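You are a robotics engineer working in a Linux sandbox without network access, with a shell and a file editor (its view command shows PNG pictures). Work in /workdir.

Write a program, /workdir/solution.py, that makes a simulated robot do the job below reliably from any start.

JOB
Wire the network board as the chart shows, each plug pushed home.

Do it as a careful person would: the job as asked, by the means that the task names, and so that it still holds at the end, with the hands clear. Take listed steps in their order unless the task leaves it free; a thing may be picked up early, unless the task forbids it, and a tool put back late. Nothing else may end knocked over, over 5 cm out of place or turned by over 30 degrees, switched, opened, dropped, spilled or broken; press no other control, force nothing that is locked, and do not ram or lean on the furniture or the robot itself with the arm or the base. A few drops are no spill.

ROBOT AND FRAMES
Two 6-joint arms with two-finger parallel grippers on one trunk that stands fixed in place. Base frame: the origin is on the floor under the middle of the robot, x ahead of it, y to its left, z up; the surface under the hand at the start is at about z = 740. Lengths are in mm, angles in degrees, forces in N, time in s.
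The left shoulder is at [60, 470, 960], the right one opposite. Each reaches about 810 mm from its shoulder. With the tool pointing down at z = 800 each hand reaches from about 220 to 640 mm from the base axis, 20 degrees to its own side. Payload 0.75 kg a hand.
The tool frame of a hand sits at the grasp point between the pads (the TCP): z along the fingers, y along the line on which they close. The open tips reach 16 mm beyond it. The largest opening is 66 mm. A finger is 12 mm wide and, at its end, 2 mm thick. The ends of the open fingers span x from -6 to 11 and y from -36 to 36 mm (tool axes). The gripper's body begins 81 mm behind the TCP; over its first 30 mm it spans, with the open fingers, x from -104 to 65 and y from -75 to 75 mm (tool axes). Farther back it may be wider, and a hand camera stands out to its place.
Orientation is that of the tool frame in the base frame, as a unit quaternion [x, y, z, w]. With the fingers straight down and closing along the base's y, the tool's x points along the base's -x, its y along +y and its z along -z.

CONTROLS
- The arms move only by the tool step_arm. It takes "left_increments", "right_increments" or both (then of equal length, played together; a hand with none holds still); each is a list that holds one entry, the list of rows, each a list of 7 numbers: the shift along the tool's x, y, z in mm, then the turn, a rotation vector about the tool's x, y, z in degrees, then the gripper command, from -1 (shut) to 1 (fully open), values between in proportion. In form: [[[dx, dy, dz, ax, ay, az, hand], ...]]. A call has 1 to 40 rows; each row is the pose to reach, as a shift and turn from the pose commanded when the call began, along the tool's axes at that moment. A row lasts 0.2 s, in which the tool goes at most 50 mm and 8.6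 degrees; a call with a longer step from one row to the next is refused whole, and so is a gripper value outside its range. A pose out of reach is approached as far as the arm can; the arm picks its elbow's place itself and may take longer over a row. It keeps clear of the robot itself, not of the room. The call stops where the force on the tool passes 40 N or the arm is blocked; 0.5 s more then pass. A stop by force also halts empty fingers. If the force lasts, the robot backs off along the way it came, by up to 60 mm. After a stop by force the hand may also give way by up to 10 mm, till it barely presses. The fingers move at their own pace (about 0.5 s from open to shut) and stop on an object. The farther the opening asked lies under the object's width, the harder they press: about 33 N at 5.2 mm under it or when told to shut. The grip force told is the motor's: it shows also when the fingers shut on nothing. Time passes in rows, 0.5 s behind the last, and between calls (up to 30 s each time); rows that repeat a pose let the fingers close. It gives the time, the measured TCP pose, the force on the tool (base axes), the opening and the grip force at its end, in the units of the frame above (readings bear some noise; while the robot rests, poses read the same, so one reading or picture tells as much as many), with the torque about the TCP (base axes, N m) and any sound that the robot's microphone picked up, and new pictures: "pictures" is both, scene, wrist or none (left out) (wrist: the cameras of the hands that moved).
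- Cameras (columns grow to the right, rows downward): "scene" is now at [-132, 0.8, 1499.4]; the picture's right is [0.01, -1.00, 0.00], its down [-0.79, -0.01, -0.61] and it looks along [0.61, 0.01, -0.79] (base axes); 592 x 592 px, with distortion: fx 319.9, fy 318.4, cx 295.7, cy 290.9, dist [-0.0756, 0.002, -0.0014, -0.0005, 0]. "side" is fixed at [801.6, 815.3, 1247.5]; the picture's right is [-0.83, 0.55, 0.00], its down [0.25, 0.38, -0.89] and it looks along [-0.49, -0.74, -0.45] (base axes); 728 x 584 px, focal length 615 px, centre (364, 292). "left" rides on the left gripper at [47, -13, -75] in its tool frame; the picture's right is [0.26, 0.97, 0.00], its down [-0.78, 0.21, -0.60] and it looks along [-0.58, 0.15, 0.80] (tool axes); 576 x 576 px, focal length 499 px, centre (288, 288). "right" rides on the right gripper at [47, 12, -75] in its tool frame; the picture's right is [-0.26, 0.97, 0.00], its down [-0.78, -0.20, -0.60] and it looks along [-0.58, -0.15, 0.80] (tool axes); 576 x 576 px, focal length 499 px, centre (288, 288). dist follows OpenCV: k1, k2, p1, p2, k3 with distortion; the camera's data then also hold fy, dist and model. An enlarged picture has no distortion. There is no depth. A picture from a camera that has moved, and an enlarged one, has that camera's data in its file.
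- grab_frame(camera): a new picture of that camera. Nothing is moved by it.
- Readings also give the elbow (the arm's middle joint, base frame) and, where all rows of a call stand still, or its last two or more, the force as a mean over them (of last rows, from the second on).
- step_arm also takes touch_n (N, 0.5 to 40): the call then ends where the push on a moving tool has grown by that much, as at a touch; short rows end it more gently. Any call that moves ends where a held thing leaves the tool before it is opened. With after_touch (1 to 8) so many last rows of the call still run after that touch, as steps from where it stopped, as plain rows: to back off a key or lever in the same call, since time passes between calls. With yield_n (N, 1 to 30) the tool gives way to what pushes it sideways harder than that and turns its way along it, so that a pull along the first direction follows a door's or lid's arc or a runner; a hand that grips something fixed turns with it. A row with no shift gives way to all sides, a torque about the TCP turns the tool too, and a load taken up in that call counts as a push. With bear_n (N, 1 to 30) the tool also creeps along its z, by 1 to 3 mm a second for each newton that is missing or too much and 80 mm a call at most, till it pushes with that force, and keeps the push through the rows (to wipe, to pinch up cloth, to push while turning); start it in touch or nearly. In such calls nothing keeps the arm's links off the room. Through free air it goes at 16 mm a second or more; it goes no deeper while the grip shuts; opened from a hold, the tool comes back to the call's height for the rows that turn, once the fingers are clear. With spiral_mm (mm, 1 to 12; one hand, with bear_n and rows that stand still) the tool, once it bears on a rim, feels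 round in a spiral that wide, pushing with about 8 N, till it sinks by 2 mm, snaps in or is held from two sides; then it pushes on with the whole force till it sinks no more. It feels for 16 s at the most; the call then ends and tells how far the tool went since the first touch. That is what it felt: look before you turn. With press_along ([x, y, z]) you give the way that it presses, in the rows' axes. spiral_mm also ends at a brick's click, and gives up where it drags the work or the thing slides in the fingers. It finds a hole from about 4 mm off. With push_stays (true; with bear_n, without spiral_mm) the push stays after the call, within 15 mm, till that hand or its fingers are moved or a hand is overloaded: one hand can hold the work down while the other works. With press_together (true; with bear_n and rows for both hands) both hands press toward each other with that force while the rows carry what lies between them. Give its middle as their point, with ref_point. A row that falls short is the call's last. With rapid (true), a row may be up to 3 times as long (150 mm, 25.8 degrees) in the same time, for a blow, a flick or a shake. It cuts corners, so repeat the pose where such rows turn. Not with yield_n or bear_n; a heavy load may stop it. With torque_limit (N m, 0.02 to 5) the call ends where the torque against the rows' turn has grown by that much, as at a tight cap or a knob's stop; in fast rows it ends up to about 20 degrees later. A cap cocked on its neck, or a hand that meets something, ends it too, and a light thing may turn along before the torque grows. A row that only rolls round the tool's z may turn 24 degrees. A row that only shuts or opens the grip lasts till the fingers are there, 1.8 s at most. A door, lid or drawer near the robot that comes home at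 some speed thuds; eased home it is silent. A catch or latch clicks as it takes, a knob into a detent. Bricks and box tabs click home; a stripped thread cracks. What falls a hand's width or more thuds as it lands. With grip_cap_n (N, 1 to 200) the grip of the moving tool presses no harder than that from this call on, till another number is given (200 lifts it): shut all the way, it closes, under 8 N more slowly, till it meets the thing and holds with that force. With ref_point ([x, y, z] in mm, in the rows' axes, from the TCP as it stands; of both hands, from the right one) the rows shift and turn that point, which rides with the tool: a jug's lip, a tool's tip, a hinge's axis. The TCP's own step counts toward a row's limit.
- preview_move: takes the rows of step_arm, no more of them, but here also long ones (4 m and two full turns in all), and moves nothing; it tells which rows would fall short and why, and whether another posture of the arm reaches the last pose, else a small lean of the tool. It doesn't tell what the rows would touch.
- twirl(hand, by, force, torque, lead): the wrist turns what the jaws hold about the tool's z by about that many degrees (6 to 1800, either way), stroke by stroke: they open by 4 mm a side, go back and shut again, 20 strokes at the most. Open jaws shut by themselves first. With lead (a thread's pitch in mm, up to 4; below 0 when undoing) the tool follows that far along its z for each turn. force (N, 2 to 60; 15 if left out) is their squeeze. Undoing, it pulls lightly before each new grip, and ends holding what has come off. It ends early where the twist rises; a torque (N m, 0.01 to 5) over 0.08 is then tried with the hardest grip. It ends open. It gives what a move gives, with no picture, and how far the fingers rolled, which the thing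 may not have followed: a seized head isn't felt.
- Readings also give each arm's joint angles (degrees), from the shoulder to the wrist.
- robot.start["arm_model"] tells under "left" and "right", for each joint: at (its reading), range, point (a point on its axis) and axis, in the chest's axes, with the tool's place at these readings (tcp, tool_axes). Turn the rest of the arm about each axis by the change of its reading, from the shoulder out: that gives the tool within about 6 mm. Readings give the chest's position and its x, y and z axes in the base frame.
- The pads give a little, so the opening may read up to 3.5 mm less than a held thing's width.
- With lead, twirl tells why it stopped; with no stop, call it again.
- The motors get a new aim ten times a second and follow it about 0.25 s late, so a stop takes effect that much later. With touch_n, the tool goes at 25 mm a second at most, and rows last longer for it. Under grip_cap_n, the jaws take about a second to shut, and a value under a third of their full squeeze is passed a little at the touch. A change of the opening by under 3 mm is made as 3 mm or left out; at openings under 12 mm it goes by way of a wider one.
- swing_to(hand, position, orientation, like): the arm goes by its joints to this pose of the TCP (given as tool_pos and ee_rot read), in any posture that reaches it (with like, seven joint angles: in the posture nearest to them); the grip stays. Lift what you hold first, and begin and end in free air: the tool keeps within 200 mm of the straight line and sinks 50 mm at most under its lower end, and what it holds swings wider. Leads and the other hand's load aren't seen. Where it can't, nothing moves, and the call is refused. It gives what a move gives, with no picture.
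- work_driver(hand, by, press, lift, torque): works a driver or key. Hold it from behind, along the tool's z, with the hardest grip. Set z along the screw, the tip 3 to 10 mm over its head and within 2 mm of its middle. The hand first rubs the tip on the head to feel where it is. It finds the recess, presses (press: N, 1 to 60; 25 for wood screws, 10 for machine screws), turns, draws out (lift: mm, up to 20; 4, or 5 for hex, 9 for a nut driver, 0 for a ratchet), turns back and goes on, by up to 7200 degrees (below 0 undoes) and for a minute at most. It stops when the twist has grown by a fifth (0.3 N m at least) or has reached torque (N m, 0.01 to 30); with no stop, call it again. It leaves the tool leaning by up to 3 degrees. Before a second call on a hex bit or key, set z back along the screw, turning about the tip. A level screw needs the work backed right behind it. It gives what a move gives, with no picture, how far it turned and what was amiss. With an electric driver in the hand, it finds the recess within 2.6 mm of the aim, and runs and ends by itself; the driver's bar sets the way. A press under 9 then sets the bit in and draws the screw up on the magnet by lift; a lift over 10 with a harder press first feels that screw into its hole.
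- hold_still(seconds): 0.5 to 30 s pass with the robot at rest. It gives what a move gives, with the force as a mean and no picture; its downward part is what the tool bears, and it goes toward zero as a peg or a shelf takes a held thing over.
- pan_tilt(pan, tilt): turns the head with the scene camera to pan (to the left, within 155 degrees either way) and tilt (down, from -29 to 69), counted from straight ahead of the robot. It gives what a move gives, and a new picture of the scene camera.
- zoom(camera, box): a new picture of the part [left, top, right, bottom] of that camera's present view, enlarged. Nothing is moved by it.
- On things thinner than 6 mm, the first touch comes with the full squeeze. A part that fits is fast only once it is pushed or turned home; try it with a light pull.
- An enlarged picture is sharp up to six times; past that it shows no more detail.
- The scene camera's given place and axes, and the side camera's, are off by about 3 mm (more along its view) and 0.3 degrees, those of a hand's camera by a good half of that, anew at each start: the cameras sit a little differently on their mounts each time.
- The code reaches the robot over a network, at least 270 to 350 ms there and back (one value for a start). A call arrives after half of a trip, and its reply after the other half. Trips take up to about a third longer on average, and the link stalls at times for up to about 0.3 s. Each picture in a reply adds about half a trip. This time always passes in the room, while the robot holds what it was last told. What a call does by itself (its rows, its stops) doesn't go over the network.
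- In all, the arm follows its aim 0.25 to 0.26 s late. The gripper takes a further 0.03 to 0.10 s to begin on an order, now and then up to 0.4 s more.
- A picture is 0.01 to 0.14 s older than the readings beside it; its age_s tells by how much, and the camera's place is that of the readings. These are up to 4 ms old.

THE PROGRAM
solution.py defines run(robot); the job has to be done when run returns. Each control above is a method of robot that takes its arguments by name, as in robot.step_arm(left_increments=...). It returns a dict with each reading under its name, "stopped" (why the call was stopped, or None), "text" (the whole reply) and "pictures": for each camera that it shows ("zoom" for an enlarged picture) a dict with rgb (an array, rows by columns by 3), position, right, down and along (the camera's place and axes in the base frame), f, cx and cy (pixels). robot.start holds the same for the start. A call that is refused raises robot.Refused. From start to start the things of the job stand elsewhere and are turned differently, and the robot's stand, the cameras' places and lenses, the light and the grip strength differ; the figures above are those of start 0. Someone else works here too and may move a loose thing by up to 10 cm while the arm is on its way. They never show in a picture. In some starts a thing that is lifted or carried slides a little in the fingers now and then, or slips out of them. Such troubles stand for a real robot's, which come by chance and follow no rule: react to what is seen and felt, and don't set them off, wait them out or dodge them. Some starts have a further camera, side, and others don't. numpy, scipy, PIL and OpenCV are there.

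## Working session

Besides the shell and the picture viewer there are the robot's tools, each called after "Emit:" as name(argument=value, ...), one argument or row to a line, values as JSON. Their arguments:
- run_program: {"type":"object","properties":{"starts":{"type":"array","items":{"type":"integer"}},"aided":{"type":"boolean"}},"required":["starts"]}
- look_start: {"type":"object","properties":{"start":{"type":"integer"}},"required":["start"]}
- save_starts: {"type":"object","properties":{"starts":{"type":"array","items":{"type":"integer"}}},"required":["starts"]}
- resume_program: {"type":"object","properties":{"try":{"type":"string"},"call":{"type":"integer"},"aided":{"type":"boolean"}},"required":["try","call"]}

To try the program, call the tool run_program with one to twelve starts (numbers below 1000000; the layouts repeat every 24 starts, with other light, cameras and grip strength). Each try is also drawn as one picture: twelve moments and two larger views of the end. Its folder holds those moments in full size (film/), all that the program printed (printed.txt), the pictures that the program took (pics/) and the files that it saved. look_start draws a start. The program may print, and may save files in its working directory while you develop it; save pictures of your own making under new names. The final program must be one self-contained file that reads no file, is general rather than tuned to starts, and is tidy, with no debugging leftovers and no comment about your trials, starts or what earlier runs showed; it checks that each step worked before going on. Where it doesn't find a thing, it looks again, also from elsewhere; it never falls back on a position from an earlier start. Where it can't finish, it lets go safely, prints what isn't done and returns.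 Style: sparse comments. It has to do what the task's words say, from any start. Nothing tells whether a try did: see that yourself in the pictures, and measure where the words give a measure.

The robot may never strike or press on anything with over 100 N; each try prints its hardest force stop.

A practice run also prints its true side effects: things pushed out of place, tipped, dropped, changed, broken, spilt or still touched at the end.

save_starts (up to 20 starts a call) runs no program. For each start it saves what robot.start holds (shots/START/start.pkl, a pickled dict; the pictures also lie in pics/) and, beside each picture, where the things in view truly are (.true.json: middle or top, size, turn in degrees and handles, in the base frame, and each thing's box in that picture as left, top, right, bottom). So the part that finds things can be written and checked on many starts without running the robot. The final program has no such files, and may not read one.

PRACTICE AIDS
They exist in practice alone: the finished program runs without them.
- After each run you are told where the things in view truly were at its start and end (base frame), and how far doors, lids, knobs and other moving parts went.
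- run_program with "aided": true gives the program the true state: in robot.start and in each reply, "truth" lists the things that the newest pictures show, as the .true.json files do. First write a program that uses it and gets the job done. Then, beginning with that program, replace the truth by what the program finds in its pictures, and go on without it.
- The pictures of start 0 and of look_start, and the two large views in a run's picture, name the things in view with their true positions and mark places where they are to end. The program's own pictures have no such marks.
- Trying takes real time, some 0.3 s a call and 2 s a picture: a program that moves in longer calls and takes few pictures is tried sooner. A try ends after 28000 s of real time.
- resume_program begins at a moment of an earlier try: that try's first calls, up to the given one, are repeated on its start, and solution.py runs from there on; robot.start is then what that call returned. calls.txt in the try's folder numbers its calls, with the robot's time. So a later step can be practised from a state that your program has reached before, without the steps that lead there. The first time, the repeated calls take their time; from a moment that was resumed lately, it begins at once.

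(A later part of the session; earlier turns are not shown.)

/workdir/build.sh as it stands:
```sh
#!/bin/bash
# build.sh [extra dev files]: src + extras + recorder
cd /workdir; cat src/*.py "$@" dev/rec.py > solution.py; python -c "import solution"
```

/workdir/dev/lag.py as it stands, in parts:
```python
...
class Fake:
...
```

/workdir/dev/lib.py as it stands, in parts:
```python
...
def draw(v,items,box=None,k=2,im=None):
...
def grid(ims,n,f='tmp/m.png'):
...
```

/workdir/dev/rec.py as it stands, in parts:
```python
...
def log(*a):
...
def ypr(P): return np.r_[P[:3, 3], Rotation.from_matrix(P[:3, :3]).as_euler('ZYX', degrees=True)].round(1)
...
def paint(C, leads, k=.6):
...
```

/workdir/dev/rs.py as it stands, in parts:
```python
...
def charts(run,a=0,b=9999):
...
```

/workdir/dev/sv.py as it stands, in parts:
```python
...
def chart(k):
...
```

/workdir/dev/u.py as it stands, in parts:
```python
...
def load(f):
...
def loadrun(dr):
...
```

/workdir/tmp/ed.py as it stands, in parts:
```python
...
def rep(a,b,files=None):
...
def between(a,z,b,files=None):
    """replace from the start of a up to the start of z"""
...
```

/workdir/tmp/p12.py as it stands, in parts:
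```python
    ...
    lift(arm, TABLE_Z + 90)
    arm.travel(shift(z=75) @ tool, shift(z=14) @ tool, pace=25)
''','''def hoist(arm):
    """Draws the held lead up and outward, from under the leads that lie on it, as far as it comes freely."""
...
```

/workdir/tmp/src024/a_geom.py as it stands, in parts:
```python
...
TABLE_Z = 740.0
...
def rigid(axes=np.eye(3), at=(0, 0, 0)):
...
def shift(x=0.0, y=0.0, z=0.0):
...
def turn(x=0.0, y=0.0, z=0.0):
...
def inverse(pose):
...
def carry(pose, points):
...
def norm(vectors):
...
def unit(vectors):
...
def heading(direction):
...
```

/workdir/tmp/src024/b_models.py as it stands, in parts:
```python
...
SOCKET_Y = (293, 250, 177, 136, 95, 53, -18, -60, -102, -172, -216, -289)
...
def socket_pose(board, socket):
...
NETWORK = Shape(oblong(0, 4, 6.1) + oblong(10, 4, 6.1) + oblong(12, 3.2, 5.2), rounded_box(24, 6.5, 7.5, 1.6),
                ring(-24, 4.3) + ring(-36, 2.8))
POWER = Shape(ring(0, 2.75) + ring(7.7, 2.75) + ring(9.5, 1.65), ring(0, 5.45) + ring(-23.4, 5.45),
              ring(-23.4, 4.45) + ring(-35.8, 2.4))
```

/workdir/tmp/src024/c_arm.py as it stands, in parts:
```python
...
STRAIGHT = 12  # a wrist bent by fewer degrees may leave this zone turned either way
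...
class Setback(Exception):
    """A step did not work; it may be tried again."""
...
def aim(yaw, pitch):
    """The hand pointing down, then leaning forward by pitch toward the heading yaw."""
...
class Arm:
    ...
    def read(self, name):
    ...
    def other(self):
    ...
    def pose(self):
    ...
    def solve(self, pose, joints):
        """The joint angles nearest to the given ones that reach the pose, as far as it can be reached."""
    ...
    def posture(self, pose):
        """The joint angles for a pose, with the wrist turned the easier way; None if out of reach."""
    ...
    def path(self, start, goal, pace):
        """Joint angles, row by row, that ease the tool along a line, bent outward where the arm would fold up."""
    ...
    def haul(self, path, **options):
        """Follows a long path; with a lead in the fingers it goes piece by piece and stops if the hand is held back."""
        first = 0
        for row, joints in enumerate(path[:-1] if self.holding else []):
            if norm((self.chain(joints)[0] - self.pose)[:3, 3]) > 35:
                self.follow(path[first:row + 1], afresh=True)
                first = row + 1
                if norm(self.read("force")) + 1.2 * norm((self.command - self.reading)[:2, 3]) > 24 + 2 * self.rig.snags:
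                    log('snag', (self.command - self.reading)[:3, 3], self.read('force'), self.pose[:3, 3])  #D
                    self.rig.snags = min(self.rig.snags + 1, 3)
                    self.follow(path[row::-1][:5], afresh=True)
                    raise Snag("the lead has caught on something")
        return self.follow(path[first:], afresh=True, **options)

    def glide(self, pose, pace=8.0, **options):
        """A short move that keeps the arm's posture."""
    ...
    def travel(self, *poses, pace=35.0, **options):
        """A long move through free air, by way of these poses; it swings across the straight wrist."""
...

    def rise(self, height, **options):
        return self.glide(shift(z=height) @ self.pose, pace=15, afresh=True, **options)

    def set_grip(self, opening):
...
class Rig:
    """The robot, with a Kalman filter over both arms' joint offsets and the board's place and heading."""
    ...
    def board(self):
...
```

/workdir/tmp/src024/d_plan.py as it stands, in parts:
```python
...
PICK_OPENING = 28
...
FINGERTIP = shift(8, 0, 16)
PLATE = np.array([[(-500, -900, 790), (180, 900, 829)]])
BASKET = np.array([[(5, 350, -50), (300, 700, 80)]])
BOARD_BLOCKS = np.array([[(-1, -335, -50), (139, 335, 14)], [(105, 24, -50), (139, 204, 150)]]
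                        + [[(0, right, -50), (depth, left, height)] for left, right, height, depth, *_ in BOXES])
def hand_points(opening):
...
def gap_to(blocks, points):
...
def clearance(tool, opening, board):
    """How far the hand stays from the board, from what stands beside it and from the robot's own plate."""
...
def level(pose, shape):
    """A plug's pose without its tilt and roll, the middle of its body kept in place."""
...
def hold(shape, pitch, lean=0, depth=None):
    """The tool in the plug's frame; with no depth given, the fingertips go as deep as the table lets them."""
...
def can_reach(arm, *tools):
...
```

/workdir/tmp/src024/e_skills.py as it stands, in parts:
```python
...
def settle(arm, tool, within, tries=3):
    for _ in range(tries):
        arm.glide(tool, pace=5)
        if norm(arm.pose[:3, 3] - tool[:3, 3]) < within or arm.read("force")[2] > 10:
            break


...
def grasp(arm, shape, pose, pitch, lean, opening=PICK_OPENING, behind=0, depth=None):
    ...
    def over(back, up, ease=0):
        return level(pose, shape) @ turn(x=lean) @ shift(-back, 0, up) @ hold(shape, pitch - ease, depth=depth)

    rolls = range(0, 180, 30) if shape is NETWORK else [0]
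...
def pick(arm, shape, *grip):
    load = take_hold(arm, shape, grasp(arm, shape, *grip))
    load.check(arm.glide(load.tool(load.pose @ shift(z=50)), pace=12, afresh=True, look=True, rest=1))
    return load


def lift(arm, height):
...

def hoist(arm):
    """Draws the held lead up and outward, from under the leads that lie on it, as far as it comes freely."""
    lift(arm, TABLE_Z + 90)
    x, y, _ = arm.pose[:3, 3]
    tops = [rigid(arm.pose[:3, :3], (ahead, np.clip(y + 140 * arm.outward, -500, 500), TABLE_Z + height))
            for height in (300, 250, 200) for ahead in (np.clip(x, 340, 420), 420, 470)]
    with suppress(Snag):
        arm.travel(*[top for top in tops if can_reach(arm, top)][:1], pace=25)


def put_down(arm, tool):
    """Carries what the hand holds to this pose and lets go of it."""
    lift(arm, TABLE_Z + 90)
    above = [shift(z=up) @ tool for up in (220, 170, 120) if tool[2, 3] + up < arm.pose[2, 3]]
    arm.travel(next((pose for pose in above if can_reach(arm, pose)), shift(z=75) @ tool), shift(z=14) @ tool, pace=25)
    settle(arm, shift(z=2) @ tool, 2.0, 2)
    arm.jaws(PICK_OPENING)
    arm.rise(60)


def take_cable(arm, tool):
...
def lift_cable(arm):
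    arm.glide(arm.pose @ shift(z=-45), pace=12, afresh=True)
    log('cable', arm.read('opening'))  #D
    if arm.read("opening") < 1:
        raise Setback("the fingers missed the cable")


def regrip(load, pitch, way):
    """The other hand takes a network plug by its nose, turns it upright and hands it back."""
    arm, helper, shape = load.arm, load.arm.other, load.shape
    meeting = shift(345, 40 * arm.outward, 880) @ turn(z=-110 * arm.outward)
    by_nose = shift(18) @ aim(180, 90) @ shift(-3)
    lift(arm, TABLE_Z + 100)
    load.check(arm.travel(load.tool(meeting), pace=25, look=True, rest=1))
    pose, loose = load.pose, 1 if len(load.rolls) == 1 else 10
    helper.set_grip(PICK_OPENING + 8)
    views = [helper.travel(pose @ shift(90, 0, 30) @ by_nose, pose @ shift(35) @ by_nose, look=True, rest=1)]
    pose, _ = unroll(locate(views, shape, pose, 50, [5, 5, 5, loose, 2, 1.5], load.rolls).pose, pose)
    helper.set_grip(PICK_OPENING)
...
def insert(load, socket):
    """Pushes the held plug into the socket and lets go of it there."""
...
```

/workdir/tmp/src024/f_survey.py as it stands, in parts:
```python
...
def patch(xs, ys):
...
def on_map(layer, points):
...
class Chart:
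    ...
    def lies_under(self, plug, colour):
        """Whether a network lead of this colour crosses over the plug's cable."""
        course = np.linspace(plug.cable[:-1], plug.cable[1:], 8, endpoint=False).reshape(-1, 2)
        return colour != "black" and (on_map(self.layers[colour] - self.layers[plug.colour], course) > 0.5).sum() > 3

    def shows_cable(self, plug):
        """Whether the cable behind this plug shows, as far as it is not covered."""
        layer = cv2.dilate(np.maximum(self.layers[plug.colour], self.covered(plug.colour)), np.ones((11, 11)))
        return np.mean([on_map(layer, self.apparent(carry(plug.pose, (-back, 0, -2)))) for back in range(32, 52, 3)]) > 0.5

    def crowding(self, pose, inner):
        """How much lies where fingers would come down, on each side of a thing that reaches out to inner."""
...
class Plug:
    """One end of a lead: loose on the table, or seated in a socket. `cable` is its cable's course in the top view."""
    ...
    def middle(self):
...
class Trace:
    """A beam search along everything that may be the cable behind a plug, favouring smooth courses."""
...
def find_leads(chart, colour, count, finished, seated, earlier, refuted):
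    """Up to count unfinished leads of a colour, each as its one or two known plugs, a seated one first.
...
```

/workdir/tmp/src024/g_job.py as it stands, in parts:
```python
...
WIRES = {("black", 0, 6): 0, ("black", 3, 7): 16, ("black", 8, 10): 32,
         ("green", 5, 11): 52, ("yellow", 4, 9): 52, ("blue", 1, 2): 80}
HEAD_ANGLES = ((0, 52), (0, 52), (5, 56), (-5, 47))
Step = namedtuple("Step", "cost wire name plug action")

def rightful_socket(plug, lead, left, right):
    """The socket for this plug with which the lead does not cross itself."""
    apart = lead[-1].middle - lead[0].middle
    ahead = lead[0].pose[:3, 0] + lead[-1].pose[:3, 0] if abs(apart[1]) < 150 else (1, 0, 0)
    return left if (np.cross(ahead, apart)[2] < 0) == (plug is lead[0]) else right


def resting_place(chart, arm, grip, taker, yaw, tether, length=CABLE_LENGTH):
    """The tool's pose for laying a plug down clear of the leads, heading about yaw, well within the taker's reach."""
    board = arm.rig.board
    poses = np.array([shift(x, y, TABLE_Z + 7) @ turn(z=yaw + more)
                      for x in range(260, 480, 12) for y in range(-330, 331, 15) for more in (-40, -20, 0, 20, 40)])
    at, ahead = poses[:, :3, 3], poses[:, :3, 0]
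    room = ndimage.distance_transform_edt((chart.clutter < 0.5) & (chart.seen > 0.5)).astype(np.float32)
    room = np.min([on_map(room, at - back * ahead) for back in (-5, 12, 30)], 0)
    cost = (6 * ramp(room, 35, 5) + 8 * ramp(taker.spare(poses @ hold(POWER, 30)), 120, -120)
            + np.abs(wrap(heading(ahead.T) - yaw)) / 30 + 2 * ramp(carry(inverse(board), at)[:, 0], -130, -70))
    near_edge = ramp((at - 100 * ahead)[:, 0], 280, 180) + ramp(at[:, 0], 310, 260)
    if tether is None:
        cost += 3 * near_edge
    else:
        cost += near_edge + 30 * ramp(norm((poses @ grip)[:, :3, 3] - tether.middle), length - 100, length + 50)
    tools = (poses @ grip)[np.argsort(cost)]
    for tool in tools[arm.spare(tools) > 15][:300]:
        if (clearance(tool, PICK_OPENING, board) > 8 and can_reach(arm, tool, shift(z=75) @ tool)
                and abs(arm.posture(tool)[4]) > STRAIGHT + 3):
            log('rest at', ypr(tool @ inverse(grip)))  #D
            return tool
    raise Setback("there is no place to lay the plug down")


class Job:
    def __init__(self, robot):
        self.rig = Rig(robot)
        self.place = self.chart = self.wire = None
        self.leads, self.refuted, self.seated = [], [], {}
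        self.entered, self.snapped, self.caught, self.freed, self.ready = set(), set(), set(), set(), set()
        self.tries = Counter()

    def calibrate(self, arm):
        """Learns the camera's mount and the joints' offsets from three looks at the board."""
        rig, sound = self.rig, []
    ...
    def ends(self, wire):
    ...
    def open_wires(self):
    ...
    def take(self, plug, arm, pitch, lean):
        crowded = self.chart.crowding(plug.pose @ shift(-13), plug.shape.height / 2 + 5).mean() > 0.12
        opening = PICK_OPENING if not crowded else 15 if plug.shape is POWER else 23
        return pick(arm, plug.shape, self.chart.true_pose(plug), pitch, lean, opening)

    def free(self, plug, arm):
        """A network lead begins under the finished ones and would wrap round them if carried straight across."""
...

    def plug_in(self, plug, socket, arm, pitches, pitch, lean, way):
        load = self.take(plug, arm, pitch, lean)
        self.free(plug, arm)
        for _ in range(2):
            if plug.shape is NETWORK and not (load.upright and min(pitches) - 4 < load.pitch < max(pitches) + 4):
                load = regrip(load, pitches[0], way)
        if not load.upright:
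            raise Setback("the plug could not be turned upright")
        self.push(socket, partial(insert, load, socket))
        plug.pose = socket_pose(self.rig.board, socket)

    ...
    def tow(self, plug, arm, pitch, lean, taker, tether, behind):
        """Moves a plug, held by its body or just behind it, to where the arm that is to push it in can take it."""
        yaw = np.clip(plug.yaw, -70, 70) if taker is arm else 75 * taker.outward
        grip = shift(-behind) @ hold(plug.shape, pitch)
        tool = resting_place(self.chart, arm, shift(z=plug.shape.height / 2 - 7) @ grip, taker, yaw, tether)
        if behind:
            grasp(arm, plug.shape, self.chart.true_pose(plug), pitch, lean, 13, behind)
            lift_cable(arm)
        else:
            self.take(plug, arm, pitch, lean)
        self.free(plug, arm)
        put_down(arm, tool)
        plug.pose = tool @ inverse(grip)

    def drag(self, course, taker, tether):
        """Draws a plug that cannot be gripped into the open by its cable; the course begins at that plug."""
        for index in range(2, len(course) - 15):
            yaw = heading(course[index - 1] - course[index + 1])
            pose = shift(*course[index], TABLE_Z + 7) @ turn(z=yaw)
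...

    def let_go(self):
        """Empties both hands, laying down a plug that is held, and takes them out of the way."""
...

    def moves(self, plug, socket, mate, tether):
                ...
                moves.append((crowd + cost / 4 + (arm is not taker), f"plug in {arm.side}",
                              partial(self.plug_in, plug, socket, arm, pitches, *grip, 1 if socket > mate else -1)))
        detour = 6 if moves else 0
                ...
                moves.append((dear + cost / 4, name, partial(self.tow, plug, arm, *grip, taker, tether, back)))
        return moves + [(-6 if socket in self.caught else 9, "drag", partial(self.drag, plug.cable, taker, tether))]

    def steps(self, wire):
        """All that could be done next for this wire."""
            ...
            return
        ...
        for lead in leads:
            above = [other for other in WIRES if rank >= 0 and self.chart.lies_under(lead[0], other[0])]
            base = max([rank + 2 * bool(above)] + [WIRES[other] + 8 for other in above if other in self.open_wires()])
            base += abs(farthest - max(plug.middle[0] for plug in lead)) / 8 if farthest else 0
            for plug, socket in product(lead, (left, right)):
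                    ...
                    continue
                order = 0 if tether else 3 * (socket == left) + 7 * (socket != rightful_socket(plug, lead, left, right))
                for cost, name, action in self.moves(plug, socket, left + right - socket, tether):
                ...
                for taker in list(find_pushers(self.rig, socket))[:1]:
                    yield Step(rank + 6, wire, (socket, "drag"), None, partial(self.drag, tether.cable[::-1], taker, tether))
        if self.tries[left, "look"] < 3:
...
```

```bash
cd /workdir && cat > tmp/g1.py <<'E'
import sys,pickle; sys.path.insert(0,'dev')
from sv import *
import importlib.util as iu; sp=iu.spec_from_file_location('lg','dev/lag.py'); m=iu.module_from_spec(sp); sp.loader.exec_module(m); Fake=m.Fake
a=sys.argv[1:]
while a:
    R,n=a[0],int(a[1]); a=a[2:]
    L={k:d for k,_,_,d in pickle.load(open(f'runs/{R}/log.pkl','rb'))}; N=[kw for k,t,kw in pickle.load(open(f'runs/{R}/notes.pkl','rb')) if t=='job' and k<=n][-1]
    rig=Rig(Fake(list(loadrun('runs/'+R).values()))); rig.state=N['state']; rig.now=L[n]
    for arm in rig.arms:
        if arm.pose[2,3]<900:
            o=arm.read('opening'); H=hand_points(o); P=carry(inverse(rig.board)@arm.pose,H)
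            g=np.array([gap_to(np.r_[BOARD_BLOCKS,BASKET],p[None]) for p in P]); i=np.argsort(g)[:3]
            print(R,arm.side,arm.pose[:3,3].round(),rig.state[12:].round(1),N['place'].round(1),'clear %.1f'%clearance(arm.pose,o,rig.board),'plate %.1f'%gap_to(PLATE,carry(arm.pose,H)),[(H[k].round().tolist(),P[k].round().tolist(),round(g[k],1)) for k in i],'low',[(H[k].round().tolist(),P[k,2].round()) for k in np.argsort(P[:,2])[:2]])
E
python tmp/g1.py 024_start117 22 024_start118 21; tmp/rg 024_start107 642 650 . 170 | head; ls runs/024_start117/pics | sed -n 18,26p
```

```text
024_start117 right [ 424. -168.  764.] [481.9 -76.9  -1.2] [493.2 -79.7  -2.2] clear 16.0 plate 133.0 [([28.0, -76.0, -74.0], [-8.0, -161.0, 93.0], np.float64(16.0)), ([28.0, -57.0, -74.0], [-25.0, -160.0, 86.0], np.float64(26.1)), ([31.0, -43.0, -45.0], [-27.0, -145.0, 57.0], np.float64(26.9))] low [([9.0, 16.0, 16.0], np.float64(-1.0)), ([-2.0, 16.0, 16.0], np.float64(4.0))]
024_start118 right [ 506. -200.  758.] [563.5  70.2  -2.3] [564.9  66.6  -2.5] clear 12.8 plate 225.2 [([20.0, -37.0, -28.0], [-13.0, -267.0, 53.0], np.float64(12.8)), ([-25.0, -76.0, -74.0], [-9.0, -202.0, 90.0], np.float64(14.1)), ([15.0, -30.0, -12.0], [-17.0, -269.0, 35.0], np.float64(17.2))] low [([-2.0, 17.0, 16.0], np.float64(-2.0)), ([9.0, 17.0, 16.0], np.float64(1.0))]
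[642] board seen [510.76 -60.7 1.09] 0.69 [508.46 -55.7 1.53]
[642] survey [0, 2, 3, 4, 6, 7, 8, 9, 10] [] blu c5 #2 508,292,25
[642] ===== 1 pull 05 0 [519 297 25.] ['left', 40, 0, 'left']
[642] rest at [368 315 747 25 0 0.]
[643] locate [0.91, 0.37, 0.41, 0.48, 0.27, 0.4] [1.0, 0.98, 0.5] 90 [5.6 5.4 -1.2 3.4 -1.7 0.3]
[644] >> stopped in row 8 (left hand): the force on the tool passed its limit at 40 N 
[644] SETBACK stopped in row 8 (left hand): the force on the tool passed its limit at 40 N 
008_zoom.png
009_left.json
009_left.png
011_left.json
011_left.png
012_left.json
012_left.png
017_right.json
017_right.png
```

```bash
cd /workdir; cat > tmp/r9.py <<'E'
import sys,re,glob
for R in sorted(glob.glob('runs/02[034]_*')):
    prev={};out=[]
    for l in open(R+'/log.txt'):
        if 'board seen' in l: b=re.findall(r'-?[\d.]+',l.split('seen')[1])[:2]
        if ' survey ' in l:
            for part in l.split('] ')[-1].strip().split(' | '):
                w=part.split()
                if len(w)==4 and w[0] in sys.argv[1]:
                    if w[2][0]=='#' and w[0] in prev and prev[w[0]][2][0]!='#': out.append('%s %s>%s'%(w[0][0],' '.join(prev[w[0]][2:]),' '.join(w[2:])))
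                    prev[w[0]]=w
    if out: print(R[-3:],'b%.0f,%.0f'%tuple(map(float,b)),' | '.join(out))
E
python tmp/r9.py blu,yel
```

```text
t49 b418,40 b 440,277,75 424,253,75>#2 430,257,65 | y 304,-56,119 368,-88,20>#4 325,-77,65
t55 b524,-70 y 339,246,0 347,-7,-19>#4 349,-10,-14 | b 403,370,80 443,364,80>#2 404,325,55
t60 b448,-43 y 322,-128,-35 272,301,90>#4 333,-119,-69
t70 b457,-111 y 379,285,70 313,-106,-114>#4 295,27,-135 | b 484,414,70 523,403,70>#2 458,368,50
t72 b534,56 b 433,409,95 474,415,95>#2 379,430,119 | y 337,140,105 288,159,110>#4 339,137,110
t77 b567,61 y 317,311,70 334,-77,-69>#4 311,-12,-80 | b 474,411,105 437,404,100>#2 366,413,135
t85 b519,-49 y 314,234,50 307,-79,-40>#4 304,-56,-85 | b 423,374,90 464,376,90>#2 404,349,85
t88 b527,-12 y 325,237,50 326,-79,-50>#4 307,-38,-85 | b 459,385,85 497,382,90>#2 400,142,-95
t50 b506,68 y 253,27,180 347,-68,-55>#4 243,62,-170 | b 394,385,95 446,390,90>#2 386,352,85
t51 b508,58 y 331,-69,-105 321,-72,-120>#4 185,44,-165 | b 456,399,90 411,407,95>#2 409,312,65
t52 b445,-135 y 252,263,115 325,-64,-40>#4 253,-66,-85 | b 395,306,90 436,306,90>#2 385,289,85
t54 b489,-26 y 318,30,80 451,-53,65>#4 449,-54,65 | b 427,381,90 318,308,115>#2 363,82,-170
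t56 b503,43 y 323,179,85 311,-128,-75>#4 311,-127,-75
t58 b503,60 y 318,252,85 302,-82,-55>#4 299,-82,-59 | b 403,394,100 440,403,105>#2 327,418,145
t59 b485,-95 y 309,-118,-75 332,200,50>#4 304,-70,-114 | b 452,337,65 491,320,65>#2 479,275,29
t62 b529,21 y 337,286,80 413,-106,-59>#4 383,-75,-55 | b 409,407,100 449,417,100>#2 392,364,100
t63 b520,-37 y 270,-133,-100 278,-140,-85>#4 249,-43,-170 | b 317,124,105 381,132,100>#2 286,151,110
t65 b517,-7 y 373,99,95 350,90,119>#4 393,115,90 | b 449,413,75 489,404,75>#2 413,337,65
t69 b442,-156 y 268,250,65 335,-65,-35>#4 313,-52,-69
100 b520,-25 y 290,269,75 304,-82,-50>#4 312,-81,-80 | b 394,306,85 433,306,90>#2 375,390,65
102 b489,-26 b 426,402,95 464,407,100>#2 431,387,75
106 b515,53 y 311,-141,-80 253,196,100>#4 277,1,-114 | b 400,393,100 437,403,105>#2 347,452,75
107 b512,-60 y 312,-139,-80 269,194,95>#4 265,-30,-135 | b 456,341,65 494,326,65>#2 508,292,25
108 b457,-57 y 310,166,119 342,164,75>#4 342,94,100 | b 385,357,95 431,360,90>#2 341,441,70
114 b516,26 y 309,-77,-45 302,165,50>#4 278,33,-120 | b 366,280,85 417,289,75>#2 299,370,80
117 b489,-80 y 311,-145,-64 232,158,100>#4 242,170,119
118 b506,86 y 291,-149,-40 275,261,80>#4 283,-135,-64
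t97 b481,65 y 375,-75,-90 447,186,105>#4 446,184,105 | b 441,273,65 447,124,-59>#2 456,285,45
```

```bash
cd /workdir && cat dev/rs.py; cat dev/sv.py | head -40; for s in 97 99 100 102 103 104 106 107 108 114 117 118; do grep -m1 -E "===== (11|9|5|4) " runs/024_start$s/log.txt | cut -c1-24; done | tr '\n' ' '
```

```text
"""rs.py RUN [from to]: replays the surveys of a run (head views only) -> tmp/m.png"""
from lib import *
import time
src=open('dev/rec.py').read(); exec(src[src.index('def paint'):src.index('def debug_survey')])
def charts(run,a=0,b=9999):
    dr='runs/'+run; L=loadrun(dr)
    for n,tag,d in pickle.load(open(dr+'/notes.pkl','rb')):
        if tag!='job' or not a<=n<=b: continue
        k=max(i for i in L if i<=n and L[i][1]=='pan_tilt')+1; V=[]
        while k in L and L[k][1]=='zoom': V.append(View(load(L[k][3]['pictures']['zoom']['file']))); k+=1
        B=board_pose(d['state'][12:])
        for v in V:
            v.pose=shift(*d['state'][12:14]-d['place'][:2])@v.pose
            for pose,blocks in ((shift(5),PLATE),(B,BOARD_BLOCKS),(B@shift(25),BASKET)): hide_blocks(v,pose,blocks)
        yield n,Chart(V),B,d
if __name__=='__main__':
    ims=[];leads=[];old=set()
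    for n,C,B,d in charts(sys.argv[1],*map(int,sys.argv[2:4])):
        t=time.time(); S=d['snapped']; ends={s:Plug('black',socket_pose(B,s),socket=s) for s in S}
        W=[w[1:] for w in WIRES if w[0]=='black']; fin=[[ends[s] for s in w] for w in W if set(w)<=S]; beg=[ends[s] for w in W for s in w if s in S and not set(w)<=S]
        if len(fin)==3: break
        loose=find_plugs(C,'black',[])
        for s in beg:
            if s.socket not in old:
                gone=[l for l in leads if not all(any(p.matches(q) for q in loose) for p in l)]
                if gone: gone[0].append(s)
        old=S; leads=find_leads(C,'black',3-len(fin),fin,beg,leads,[])
        print(n,'%.1fs'%(time.time()-t),' | '.join('c%.0f '%l[0].cost+' '.join('%d,%d,%d(%.2f)'%(*p.middle[:2],p.yaw,p.likeness) if p.socket is None else '#%d'%p.socket for p in l) for l in leads),[round(float(p.likeness),2) for p in loose])
        im=paint(C,leads,.6)[:240,150:]; im=im.copy(); cv2.putText(im,str(n),(4,16),0,.55,(0,0,255),2); ims.append(im)
    grid(ims,min(3,len(ims)))
from lib import *
import os
def sets():
    out=[]
    for d in sorted(glob.glob('runs/005_*')+glob.glob('runs/018_*'),key=lambda d:int(d.split('start')[1])%24):
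        fs=sorted(glob.glob(d+'/pics/*zoom.png'))
        out.append((int(d.split('start')[1])%24,d,fs[:-1] if '005_s' in d else fs))
    return out
def get(k):
    n,d,fs=sets()[k]; V=[View(load(f)) for f in fs]; c=f'tmp/board{n}.npy'
    if not os.path.exists(c): np.save(c,find_board(V)[0])
    return V,np.load(c)
if __name__=='__main__':
    ims=[]
    for k in map(int,sys.argv[1:]):
        V,b=get(k); c,ok=colours_at(V,MAP_POINTS); ims.append(c[70:520,100:1200][::-1,::-1,::-1].clip(0,255).astype(np.uint8))
    grid([cv2.resize(i,None,fx=.5,fy=.5,interpolation=cv2.INTER_AREA) for i in ims],3)
def chart(k):
    V,b=get(k)
    for v in V: hide_blocks(v,np.eye(4),PLATE+[[0,0,0],[3,0,0]]); hide_blocks(v,board_pose(b),BOARD_BLOCKS)
    return Chart(V),b
def paint(C,leads,k=.6):
    im=np.ascontiguousarray(colours_at(C.views,MAP_POINTS)[0][:,:,::-1].clip(0,255).astype(np.uint8)); px=lambda p:np.int32(np.rint((np.asarray(p)[...,:2]-MAP_CORNER)[...,::-1]))
    for l,c in zip(leads,[(0,0,255),(255,255,0),(255,0,255)]*2):
        if len(l[0].cable): cv2.polylines(im,[px(l[0].cable)],False,c,2)
        for p in l: cv2.arrowedLine(im,px(p.middle).tolist(),px(carry(p.pose,(25,0,0))).tolist(),c,2,tipLength=.4)
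    return cv2.resize(im[70:480,110:1120][::-1,::-1],None,fx=k,fy=k,interpolation=cv2.INTER_AREA)
[315 839s] ===== 11 tow  [321 856s] ===== 11 tow  [314 848s] ===== 11 tow  [327 898s] ===== 11 tow  [311 840s] ===== 11 tow  [312 848s] ===== 11 tow  [329 870s] ===== 11 tow  [312 850s] ===== 11 tow  [410 1108s] ===== 5 look [333 914s] ===== 11 tow  [406 1168s] ===== 9 tow  [350 932s] ===== 9 tow 6 
```

```bash
cd /workdir && cat > tmp/p15.py <<'E'
from ed import *
rep('''("green", 5, 11): 52, ("yellow", 4, 9): 52, ("blue", 1, 2): 80}''','''("green", 5, 11): 50, ("yellow", 4, 9): 55, ("blue", 1, 2): 85}''')
# guard
rep('''                if norm(self.read("force")) + 1.2 * norm((self.command - self.reading)[:2, 3]) > 24 + 2 * self.rig.snags:
''','''                force, lag = self.read("force"), norm((self.command - self.reading)[:2, 3])
                if max(norm(force) + 1.2 * lag - 24, -force[2] - 6.5) > 2 * self.rig.snags:
''')
rep('''    def rise(self, height, **options):
        return self.glide(shift(z=height) @ self.pose, pace=15, afresh=True, **options)
''','''    def draw(self, pose, **options):
        """A short move that stops if a lead holds the hand back."""
        start = self.joints
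        return self.haul(self.path(start, self.solve(pose, start), 14), **options)

    def rise(self, height):
        self.draw(shift(z=height) @ self.pose)
''')
rep('arm.glide(load.tool(load.pose @ shift(z=50)), pace=12, afresh=True, look=True, rest=1)','arm.draw(load.tool(load.pose @ shift(z=50)), look=True, rest=1)')
rep('    arm.glide(arm.pose @ shift(z=-45), pace=12, afresh=True)','    arm.draw(arm.pose @ shift(z=-45))')
# leaned picks
rep('arm.read("force")[2] > 10:','arm.read("force")[2] > 6:')
rep('''        return level(pose, shape) @ turn(x=lean) @ shift(-back, 0, up) @ hold(shape, pitch - ease, depth=depth)
''','''        up += 0 if depth else abs(lean) / 12
        return level(pose, shape) @ turn(x=lean) @ shift(-back, 0, up) @ hold(shape, pitch - ease, depth=depth)
''')
rep('''        opening = PICK_OPENING if not crowded else 15 if plug.shape is POWER else 23
''','''        opening = PICK_OPENING if not crowded and abs(lean) < 10 else 15 if plug.shape is POWER else 23
''')
# hoist, meeting
between('def hoist(arm):','def put_down','''def foremost(rig):
    """How far ahead the hands can turn a lead about without meeting the board."""
    return np.clip(rig.board[0, 3] - 75, 345, 430)


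def hoist(arm, covered):
    """Takes a held plug forward, so that its lead does not swing over the table's edge when it is turned.
    A covered lead is drawn up and outward from under the others, as far as it comes freely."""
    lift(arm, TABLE_Z + 90)
    x, y, z = arm.pose[:3, 3]
    spots = [(ahead, np.clip(y + 140 * arm.outward, -500, 500), TABLE_Z + height)
             for height in (280, 240, 200) for ahead in (420, 470) if covered] + [(max(x, foremost(arm.rig)), y, z + 25)]
    tools = [rigid(arm.pose[:3, :3], spot) for spot in spots]
    with suppress(Snag):
        arm.travel(*[tool for tool in tools if can_reach(arm, tool)][:1], pace=25)


''')
rep('''    above = [shift(z=up) @ tool for up in (220, 170, 120) if tool[2, 3] + up < arm.pose[2, 3]]
    arm.travel(next((pose for pose in above if can_reach(arm, pose)), shift(z=75) @ tool), shift(z=14) @ tool, pace=25)
''','''    arm.travel(shift(z=75) @ tool, shift(z=14) @ tool, pace=25)
''')
rep('def regrip(load, pitch, way):','def regrip(load, pitch, way, ahead):')
rep('meeting = shift(345, 40','meeting = shift(ahead, 40')
rep('''            hoist(arm)
''','''            hoist(arm, any(self.chart.lies_under(plug, wire[0]) for wire in WIRES if self.ends(wire)))
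''')
between('    def plug_in(self','        if not load.upright:\n            raise Setback("the plug could','''    def plug_in(self, plug, socket, mate, arm, pitches, pitch, lean):
        load = self.take(plug, arm, pitch, lean)
        self.free(plug, arm)
        way, ahead = (np.sign(socket - mate), 345) if mate in self.seated else (1, foremost(self.rig))
        for _ in range(2):
            if plug.shape is NETWORK and not (load.upright and min(pitches) - 4 < load.pitch < max(pitches) + 4):
                load = regrip(load, pitches[0], way, ahead)
''')
rep('partial(self.plug_in, plug, socket, arm, pitches, *grip, 1 if socket > mate else -1)','partial(self.plug_in, plug, socket, mate, arm, pitches, *grip)')
rep('yaw = np.clip(plug.yaw, -70, 70) if taker is arm else 75 * taker.outward','yaw = np.clip(plug.yaw, -70, 70) if taker is arm or plug.shape is NETWORK else 75 * taker.outward')
between('def rightful_socket','def resting_place','''def opening_cost(plug, socket, lead, left, right):
    """How ill it suits to begin a lead with this plug and socket. The right-hand plug goes first, or the lead wraps
    round itself. A network lead that has to cross the table is made fast in its nearer socket before it does."""
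    apart = lead[-1].middle - lead[0].middle
    ahead = lead[0].pose[:3, 0] + lead[-1].pose[:3, 0] if abs(apart[1]) < 150 else (1, 0, 0)
    left_hand = (np.cross(ahead, apart)[2] < 0) == (plug is lead[0])
    if plug.shape is NETWORK and SOCKET_Y[right] < 0 and min(end.middle[1] for end in lead) > 0:
        return 10 * left_hand + 30 * (socket == right)
    return 3 * (socket == left) + 7 * (left_hand != (socket == left))


''')
rep('order = 0 if tether else 3 * (socket == left) + 7 * (socket != rightful_socket(plug, lead, left, right))','order = 0 if tether else opening_cost(plug, socket, lead, left, right)')
between('            above = [other for other in WIRES','            base += abs','''            base = rank + 10 * any(rank > 40 and self.chart.lies_under(lead[0], other[0]) for other in self.open_wires())
''')
# drag
rep('''

class Job:''','''

def drawing_place(arm, pose, grip, trailing, tether, length):
    """The tool's pose to which a cable, gripped at this pose, is drawn to bring the plug that trails into the open."""
    spots = carry(arm.rig.board @ shift(z=8), patch((-90, -115, -140), range(-400, 401, 20)))
    back = unit((pose[:3, 3] - spots) * (1, 1, 0))
    cost = np.abs((spots + trailing * back)[:, 0] - 330) + 0.1 * np.abs(spots[:, 1] - 150 * arm.outward)
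    if tether is not None:
        cost += 5 * np.maximum(0, norm(spots - tether.middle) + 20 - length)
    for index in np.argsort(cost):
        tool = shift(*spots[index]) @ turn(z=heading(back[index])) @ grip
        if clearance(tool, PICK_OPENING, arm.rig.board) > 8 and is_handy(arm, tool):
            log('draw to', ypr(tool @ inverse(grip)), trailing, length)  #D
            return tool
    raise Setback("there is no place to draw the cable to")


def is_handy(arm, tool):
    return can_reach(arm, tool, shift(z=75) @ tool) and abs(arm.posture(tool)[4]) > STRAIGHT + 3


class Job:''')
rep('''        if (clearance(tool, PICK_OPENING, board) > 8 and can_reach(arm, tool, shift(z=75) @ tool)
                and abs(arm.posture(tool)[4]) > STRAIGHT + 3):''','''        if clearance(tool, PICK_OPENING, board) > 8 and is_handy(arm, tool):''')
between('    def drag(self','    def let_go','''    def drag(self, colour, course, taker, tether):
        """Draws a plug that cannot be gripped into the open by its cable; the course begins at that plug."""
        for index in range(2, len(course) - 15):
            yaw = heading(course[index - 1] - course[index + 1])
            pose = shift(*course[index], TABLE_Z + 7) @ turn(z=yaw)
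            shown = on_map(self.chart.layers[colour], course[index - 1:index + 2]).min()
            if shown < 0.5 or self.chart.crowding(pose, 9).mean() > 0.05:
                continue
            trailing, length = 25 + index * Trace.STEP, (len(course) - index) * Trace.STEP
            for arm, flip, pitch in product((taker, taker.other), (0, 180), (10, 30)):
                grip = aim(flip, pitch) @ inverse(FINGERTIP)
                tool = pose @ shift(z=-7) @ grip
                descent = [shift(z=up) @ tool for up in range(0, 101, 25)]
                if all(clearance(at, PICK_OPENING, self.rig.board) > 8 and can_reach(arm, at)
                       and abs(arm.posture(at)[4]) > STRAIGHT for at in descent):
                    if trailing > 90:
                        goal = drawing_place(arm, pose, grip, trailing, tether, length)
                    else:
                        yaw -= np.clip(yaw - np.clip(yaw, -70, 70), -90, 90)
                        goal = resting_place(self.chart, arm, shift(-trailing, 0, -4) @ grip, taker, yaw, tether, length)
                    take_cable(arm, tool)
                    return put_down(arm, goal)
        raise Setback("the cable offers no free place to grip")

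''')
rep('partial(self.drag, plug.cable, taker, tether)','partial(self.drag, plug.colour, plug.cable, taker, tether)')
rep('''                    yield Step(rank + 6, wire, (socket, "drag"), None, partial(self.drag, tether.cable[::-1], taker, tether))''','''                    action = partial(self.drag, colour, tether.cable[::-1], taker, tether)
                    yield Step(rank + 6, wire, (socket, "drag"), None, action)''')
rep('''        """Whether a network lead of this colour crosses over the plug's cable."""''','''        """Whether a lead of this colour crosses over the plug's cable."""''')
rep('return colour != "black" and (on_map(','return (on_map(')
E
PYTHONPATH=tmp python tmp/p15.py && ./build.sh
cat > tmp/u1.py <<'E'
import sys; sys.path.insert(0,'dev')
from rs import *
ims=[]
for s,n in zip([97,99,100,102,103,104,106,107,108,114,117,118],[315,321,314,327,311,312,329,312,410,333,406,350]):
    for n,C,B,d in charts('024_start%d'%s,n,n):
        L=[l for c in ('green','yellow','blue') for l in find_leads(C,c,1,[],[],[],[])]; o=[]
        for l in L:
            p=l[0]; co=np.linspace(p.cable[:-1],p.cable[1:],8,endpoint=False).reshape(-1,2)
            dark=cv2.dilate(C.layers['black'],np.ones((5,5)))
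            o.append('%s%d %d/%d'%(p.colour[0],len(l),(on_map(C.layers['black']-C.layers[p.colour],co)>.5).sum(),(on_map(dark-C.layers[p.colour],co)>.5).sum())+''.join(' u'+c[0] for c in ('green','yellow','blue') if C.lies_under(p,c)))
        print(s,' | '.join(o)); im=paint(C,[],.9)[30:350,20:560].copy(); cv2.putText(im,str(s),(4,16),0,.6,(0,0,255),2); ims.append(im)
grid(ims,3)
E
python tmp/u1.py
```

```text
97 g2 1/11 uy | y2 7/22 ug ub | b2 0/6 ug uy
99 g2 0/1 uy | y2 6/22 ug | b2 1/9
100 g2 0/0 | y2 3/9 | b2 1/8 uy
102 g2 3/11 uy | y2 7/21 ug | b2 0/15
103 g2 0/0 | y2 1/13 | b2 1/9 uy
104 g2 0/0 | y2 2/13 | b2 0/4
106 g2 0/0 | y2 6/21 | b2 0/2
107 g2 0/0 | y2 4/10 | b2 0/6 uy
108 g1 3/10 uy | y2 4/9 ug | b2 0/2
114 g2 0/4 uy | y2 0/0 ug ub | b2 0/3 uy
117 y2 0/0 | b2 0/1
118 g2 1/7 uy | y2 10/33 ug | b2 3/14 ug
```

View /workdir/tmp/m.png

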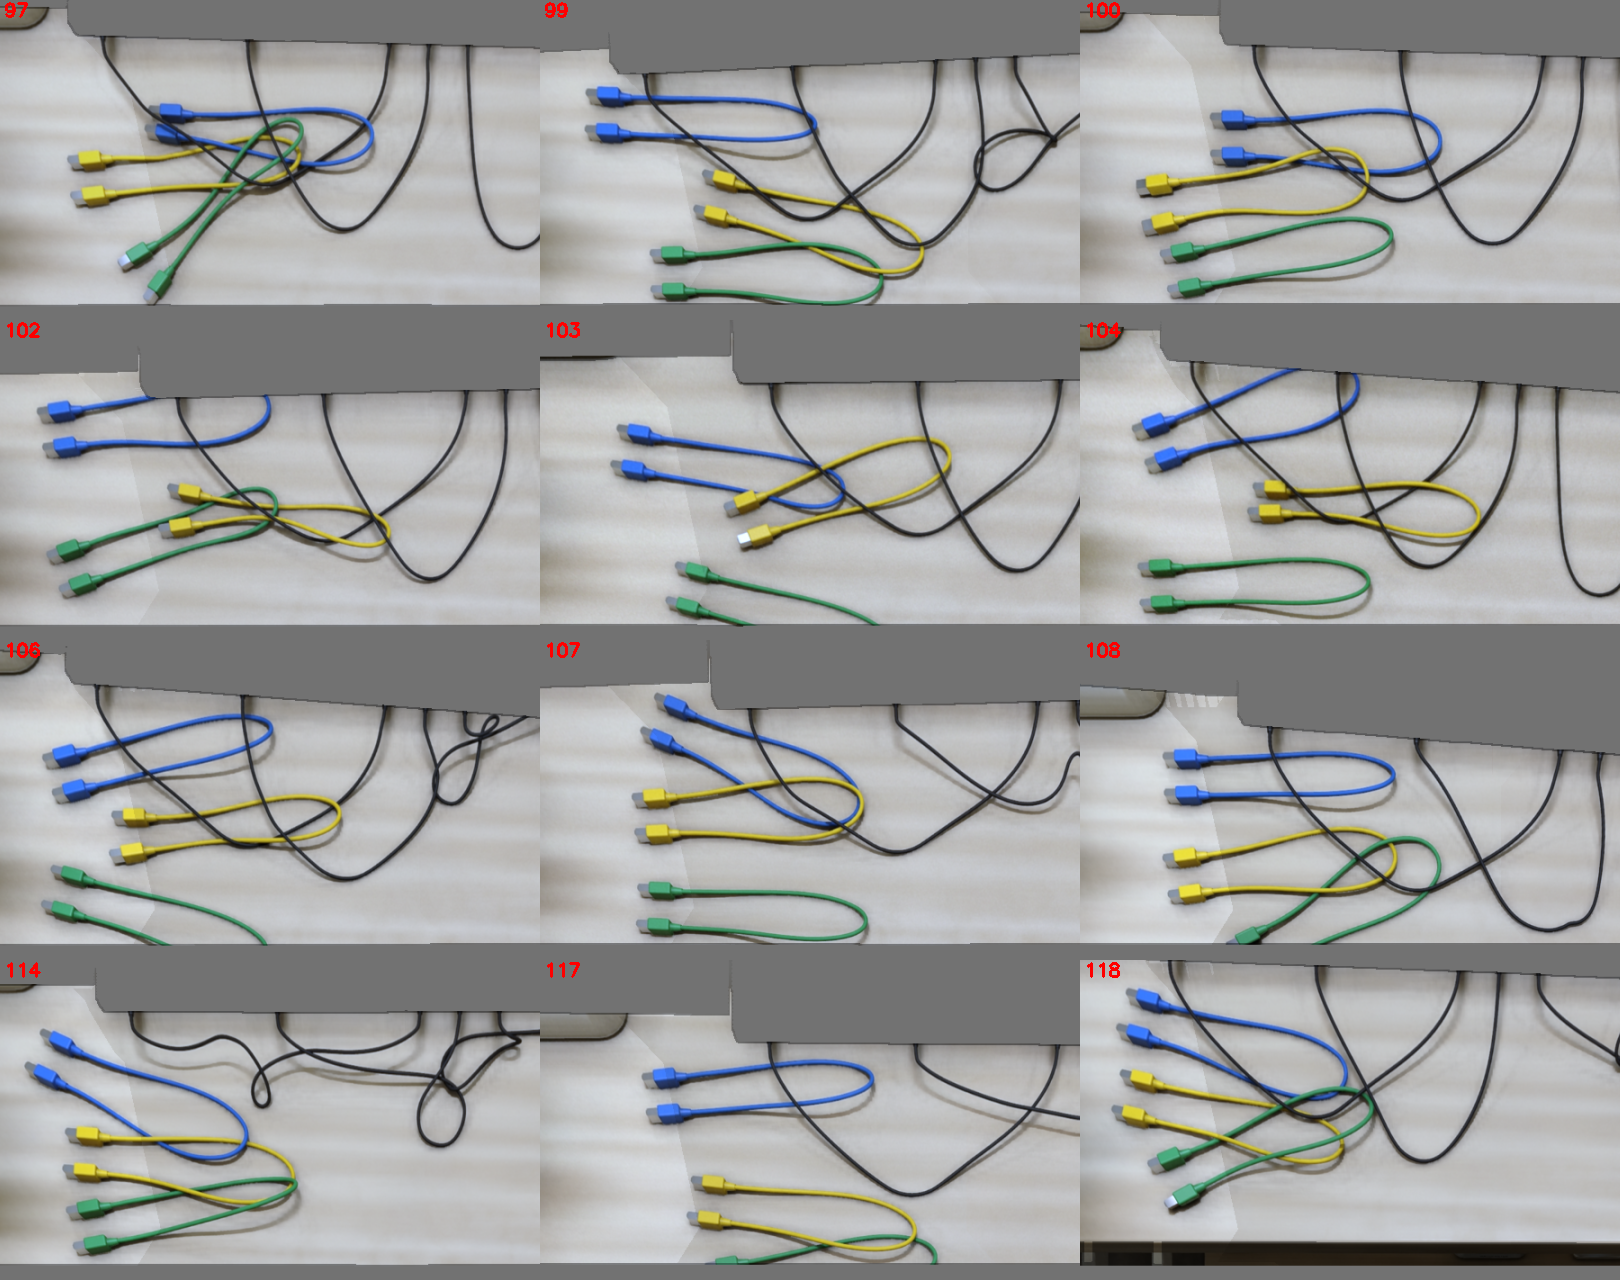

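```bash
cd /workdir && cat > tmp/p16.py <<'E'
from ed import *
rep('''        """Whether a lead of this colour crosses over the plug's cable."""''','''        """Whether a network lead of this colour crosses over the plug's cable."""''')
rep('return (on_map(self.layers[colour] - self.layers[plug.colour], course) > 0.5).sum() > 3\n','''return colour != "black" and (on_map(self.layers[colour] - self.layers[plug.colour], course) > 0.5).sum() > 3

    def meets(self, plug, colour):
        """Whether a lead of this colour comes close to the plug's cable."""
        return (on_map(cv2.dilate(self.layers[colour] * self.clutter, np.ones((19, 19))), plug.cable) > 0.7).sum() > 1
''')
rep('any(self.chart.lies_under(plug, wire[0]) for wire in WIRES if self.ends(wire))','any(self.chart.meets(plug, end.colour) for end in self.seated.values())')
E
PYTHONPATH=tmp python tmp/p16.py && ./build.sh && cat > tmp/u2.py <<'E'
import sys; sys.path.insert(0,'dev')
from rs import *
import importlib.util as iu; sp=iu.spec_from_file_location('lg','dev/lag.py'); m=iu.module_from_spec(sp); sp.loader.exec_module(m); Fake=m.Fake
for s,n in list(zip([97,99,100,102,103,104,106,107,108,114,117,118],[315,321,314,327,311,312,329,312,410,333,406,350]))[int(sys.argv[1])::2]:
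    for n,C,B,d in charts('024_start%d'%s,n,n):
        J=Job(Fake(list(loadrun('runs/024_start%d'%s).values()))); J.rig.state=d['state']; J.chart=C; J.snapped=d['snapped']; J.seated={k:Plug('black',socket_pose(B,k),socket=k) for k in d['snapped']}
        J.leads=[l for c in ('green','yellow','blue') for l in find_leads(C,c,1,[],[],[],[])]
        S=sorted((st for w in J.open_wires() for st in J.steps(w)),key=lambda s:s.cost)
        print(s,'b%d'%B[0,3],''.join(l[0].colour[0] for l in J.leads if C.meets(l[0],'black')),[(st.name,round(float(st.cost),1),st.plug and int(st.plug.middle[0])) for st in S[:3]],flush=True)
if sys.argv[1]=='0':
  for arm in J.rig.arms:
    for x in (345,430):
        M=shift(x,40*arm.outward,880)@turn(z=-110*arm.outward); N=shift(18)@aim(180,90)@shift(-3); f=lambda p:None if p is None else p.round().astype(int).tolist()
        print(arm.side,x,[f(arm.posture(M@hold(NETWORK,p))) for p in (10,30,45)],[f(arm.other.posture(T)) for T in (M@shift(90,0,30)@N,M@N,M@turn(x=90)@N,M@turn(x=-90)@N)])
E
python tmp/u2.py 0 > tmp/o0 2>&1 & python tmp/u2.py 1; wait; cat tmp/o0
```

```text
99 b507  [((5, 'plug in left'), 60.0, 283), ((4, 'plug in left'), 65.5, 365), ((5, 'tow'), 66.0, 283)]
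102 b496 b [((5, 'plug in left'), 60.0, 310), ((5, 'tow'), 66.0, 310), ((5, 'pull'), 66.0, 310)]
104 b507 b [((5, 'plug in left'), 50.0, 292), ((5, 'tow'), 56.0, 292), ((5, 'pull'), 56.2, 292)]
107 b506  [((5, 'plug in left'), 51.0, 288), ((4, 'plug in left'), 55.0, 390), ((5, 'tow'), 56.0, 288)]
114 b517  [((5, 'plug in left'), 60.0, 290), ((4, 'plug in left'), 65.0, 370), ((5, 'tow'), 66.0, 290)]
118 b563  [((5, 'plug in left'), 60.1, 346), ((4, 'plug in left'), 65.0, 432), ((5, 'tow'), 66.1, 346)]
97 b527  [((5, 'plug in left'), 60.0, 285), ((4, 'plug in left'), 65.2, 390), ((5, 'tow'), 66.0, 285)]
100 b514  [((5, 'plug in left'), 50.0, 287), ((5, 'tow'), 56.0, 287), ((5, 'pull'), 56.1, 287)]
103 b508  [((5, 'tow'), 50.0, 285), ((5, 'pull'), 56.5, 285), ((4, 'plug in left'), 58.7, 365)]
106 b503  [((5, 'plug in left'), 50.0, 303), ((4, 'plug in left'), 55.0, 369), ((5, 'tow'), 56.0, 303)]
108 b454  [((5, 'look'), 53.0, None), ((5, 'plug in left'), 60.5, 238), ((4, 'plug in left'), 65.2, 326)]
117 b481  [((5, 'look'), 53.0, None), ((4, 'plug in left'), 55.0, 317), ((4, 'tow'), 61.0, 317)]
left 345 [[52, 31, 78, 9, 66, -61], [45, 27, 90, 34, 55, -83], [39, 27, 96, 55, 54, -104]] [[51, 28, 134, -20, -73, 6], [55, 40, 114, -16, -65, 7], [56, 40, 114, -16, -65, -83], [55, 40, 114, -17, -65, 97]]
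left 430 [[45, 44, 56, 9, 77, -67], [38, 39, 69, 31, 66, -83], [33, 39, 75, 50, 64, -99]] [[40, 32, 121, -33, -67, 14], [46, 45, 100, -28, -59, 16], [46, 45, 101, -28, -59, -75], [46, 46, 100, -29, -59, 106]]
right 345 [[52, 31, 78, 9, 66, -61], [45, 27, 90, 34, 55, -83], [39, 27, 97, 56, 54, -104]] [[51, 28, 134, -20, -73, 6], [55, 40, 114, -16, -65, 7], [55, 41, 113, -17, -65, 97], [56, 40, 114, -16, -65, -83]]
right 430 [[45, 43, 56, 9, 77, -67], [38, 39, 69, 31, 66, -84], [33, 39, 75, 50, 64, -99]] [[40, 32, 121, -33, -67, 14], [46, 45, 100, -29, -59, 16], [46, 46, 100, -29, -59, 106], [46, 45, 100, -28, -59, -75]]
```

```bash
cd /workdir && sed -i 's/self.clutter, np.ones((19, 19)))/self.clutter, np.ones((33, 33)))/' src/f_survey.py && ./build.sh && sed -i "s/,\[(st.name.*S\[:3\]\],flush/,flush/; s/^  for arm in J.rig.arms:/  print(J.rig.left.limits.tolist())\n  for arm in []:/" tmp/u2.py && (python tmp/u2.py 0 > tmp/o0 2>&1 & python tmp/u2.py 1; wait; cat tmp/o0) | tr '\n' ';'
```

```text
99 b507 yb;102 b496 gyb;104 b507 yb;107 b506 yb;114 b517 ;118 b563 gyb;97 b527 gyb;100 b514 yb;103 b508 yb;106 b503 yb;108 b454 gyb;117 b481 yb;[[-175.0, 175.0], [-104.0, 70.0], [2.0, 178.0], [-175.0, 175.0], [-105.0, 126.0], [-175.0, 175.0]];
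```

```bash
cd /workdir && (python -m pyflakes solution.py 2>&1 | head; python -c "import solution"); rm -rf tmp/src025; cp -r src tmp/src025
```

```text
python3.13: No module named pyflakes
```

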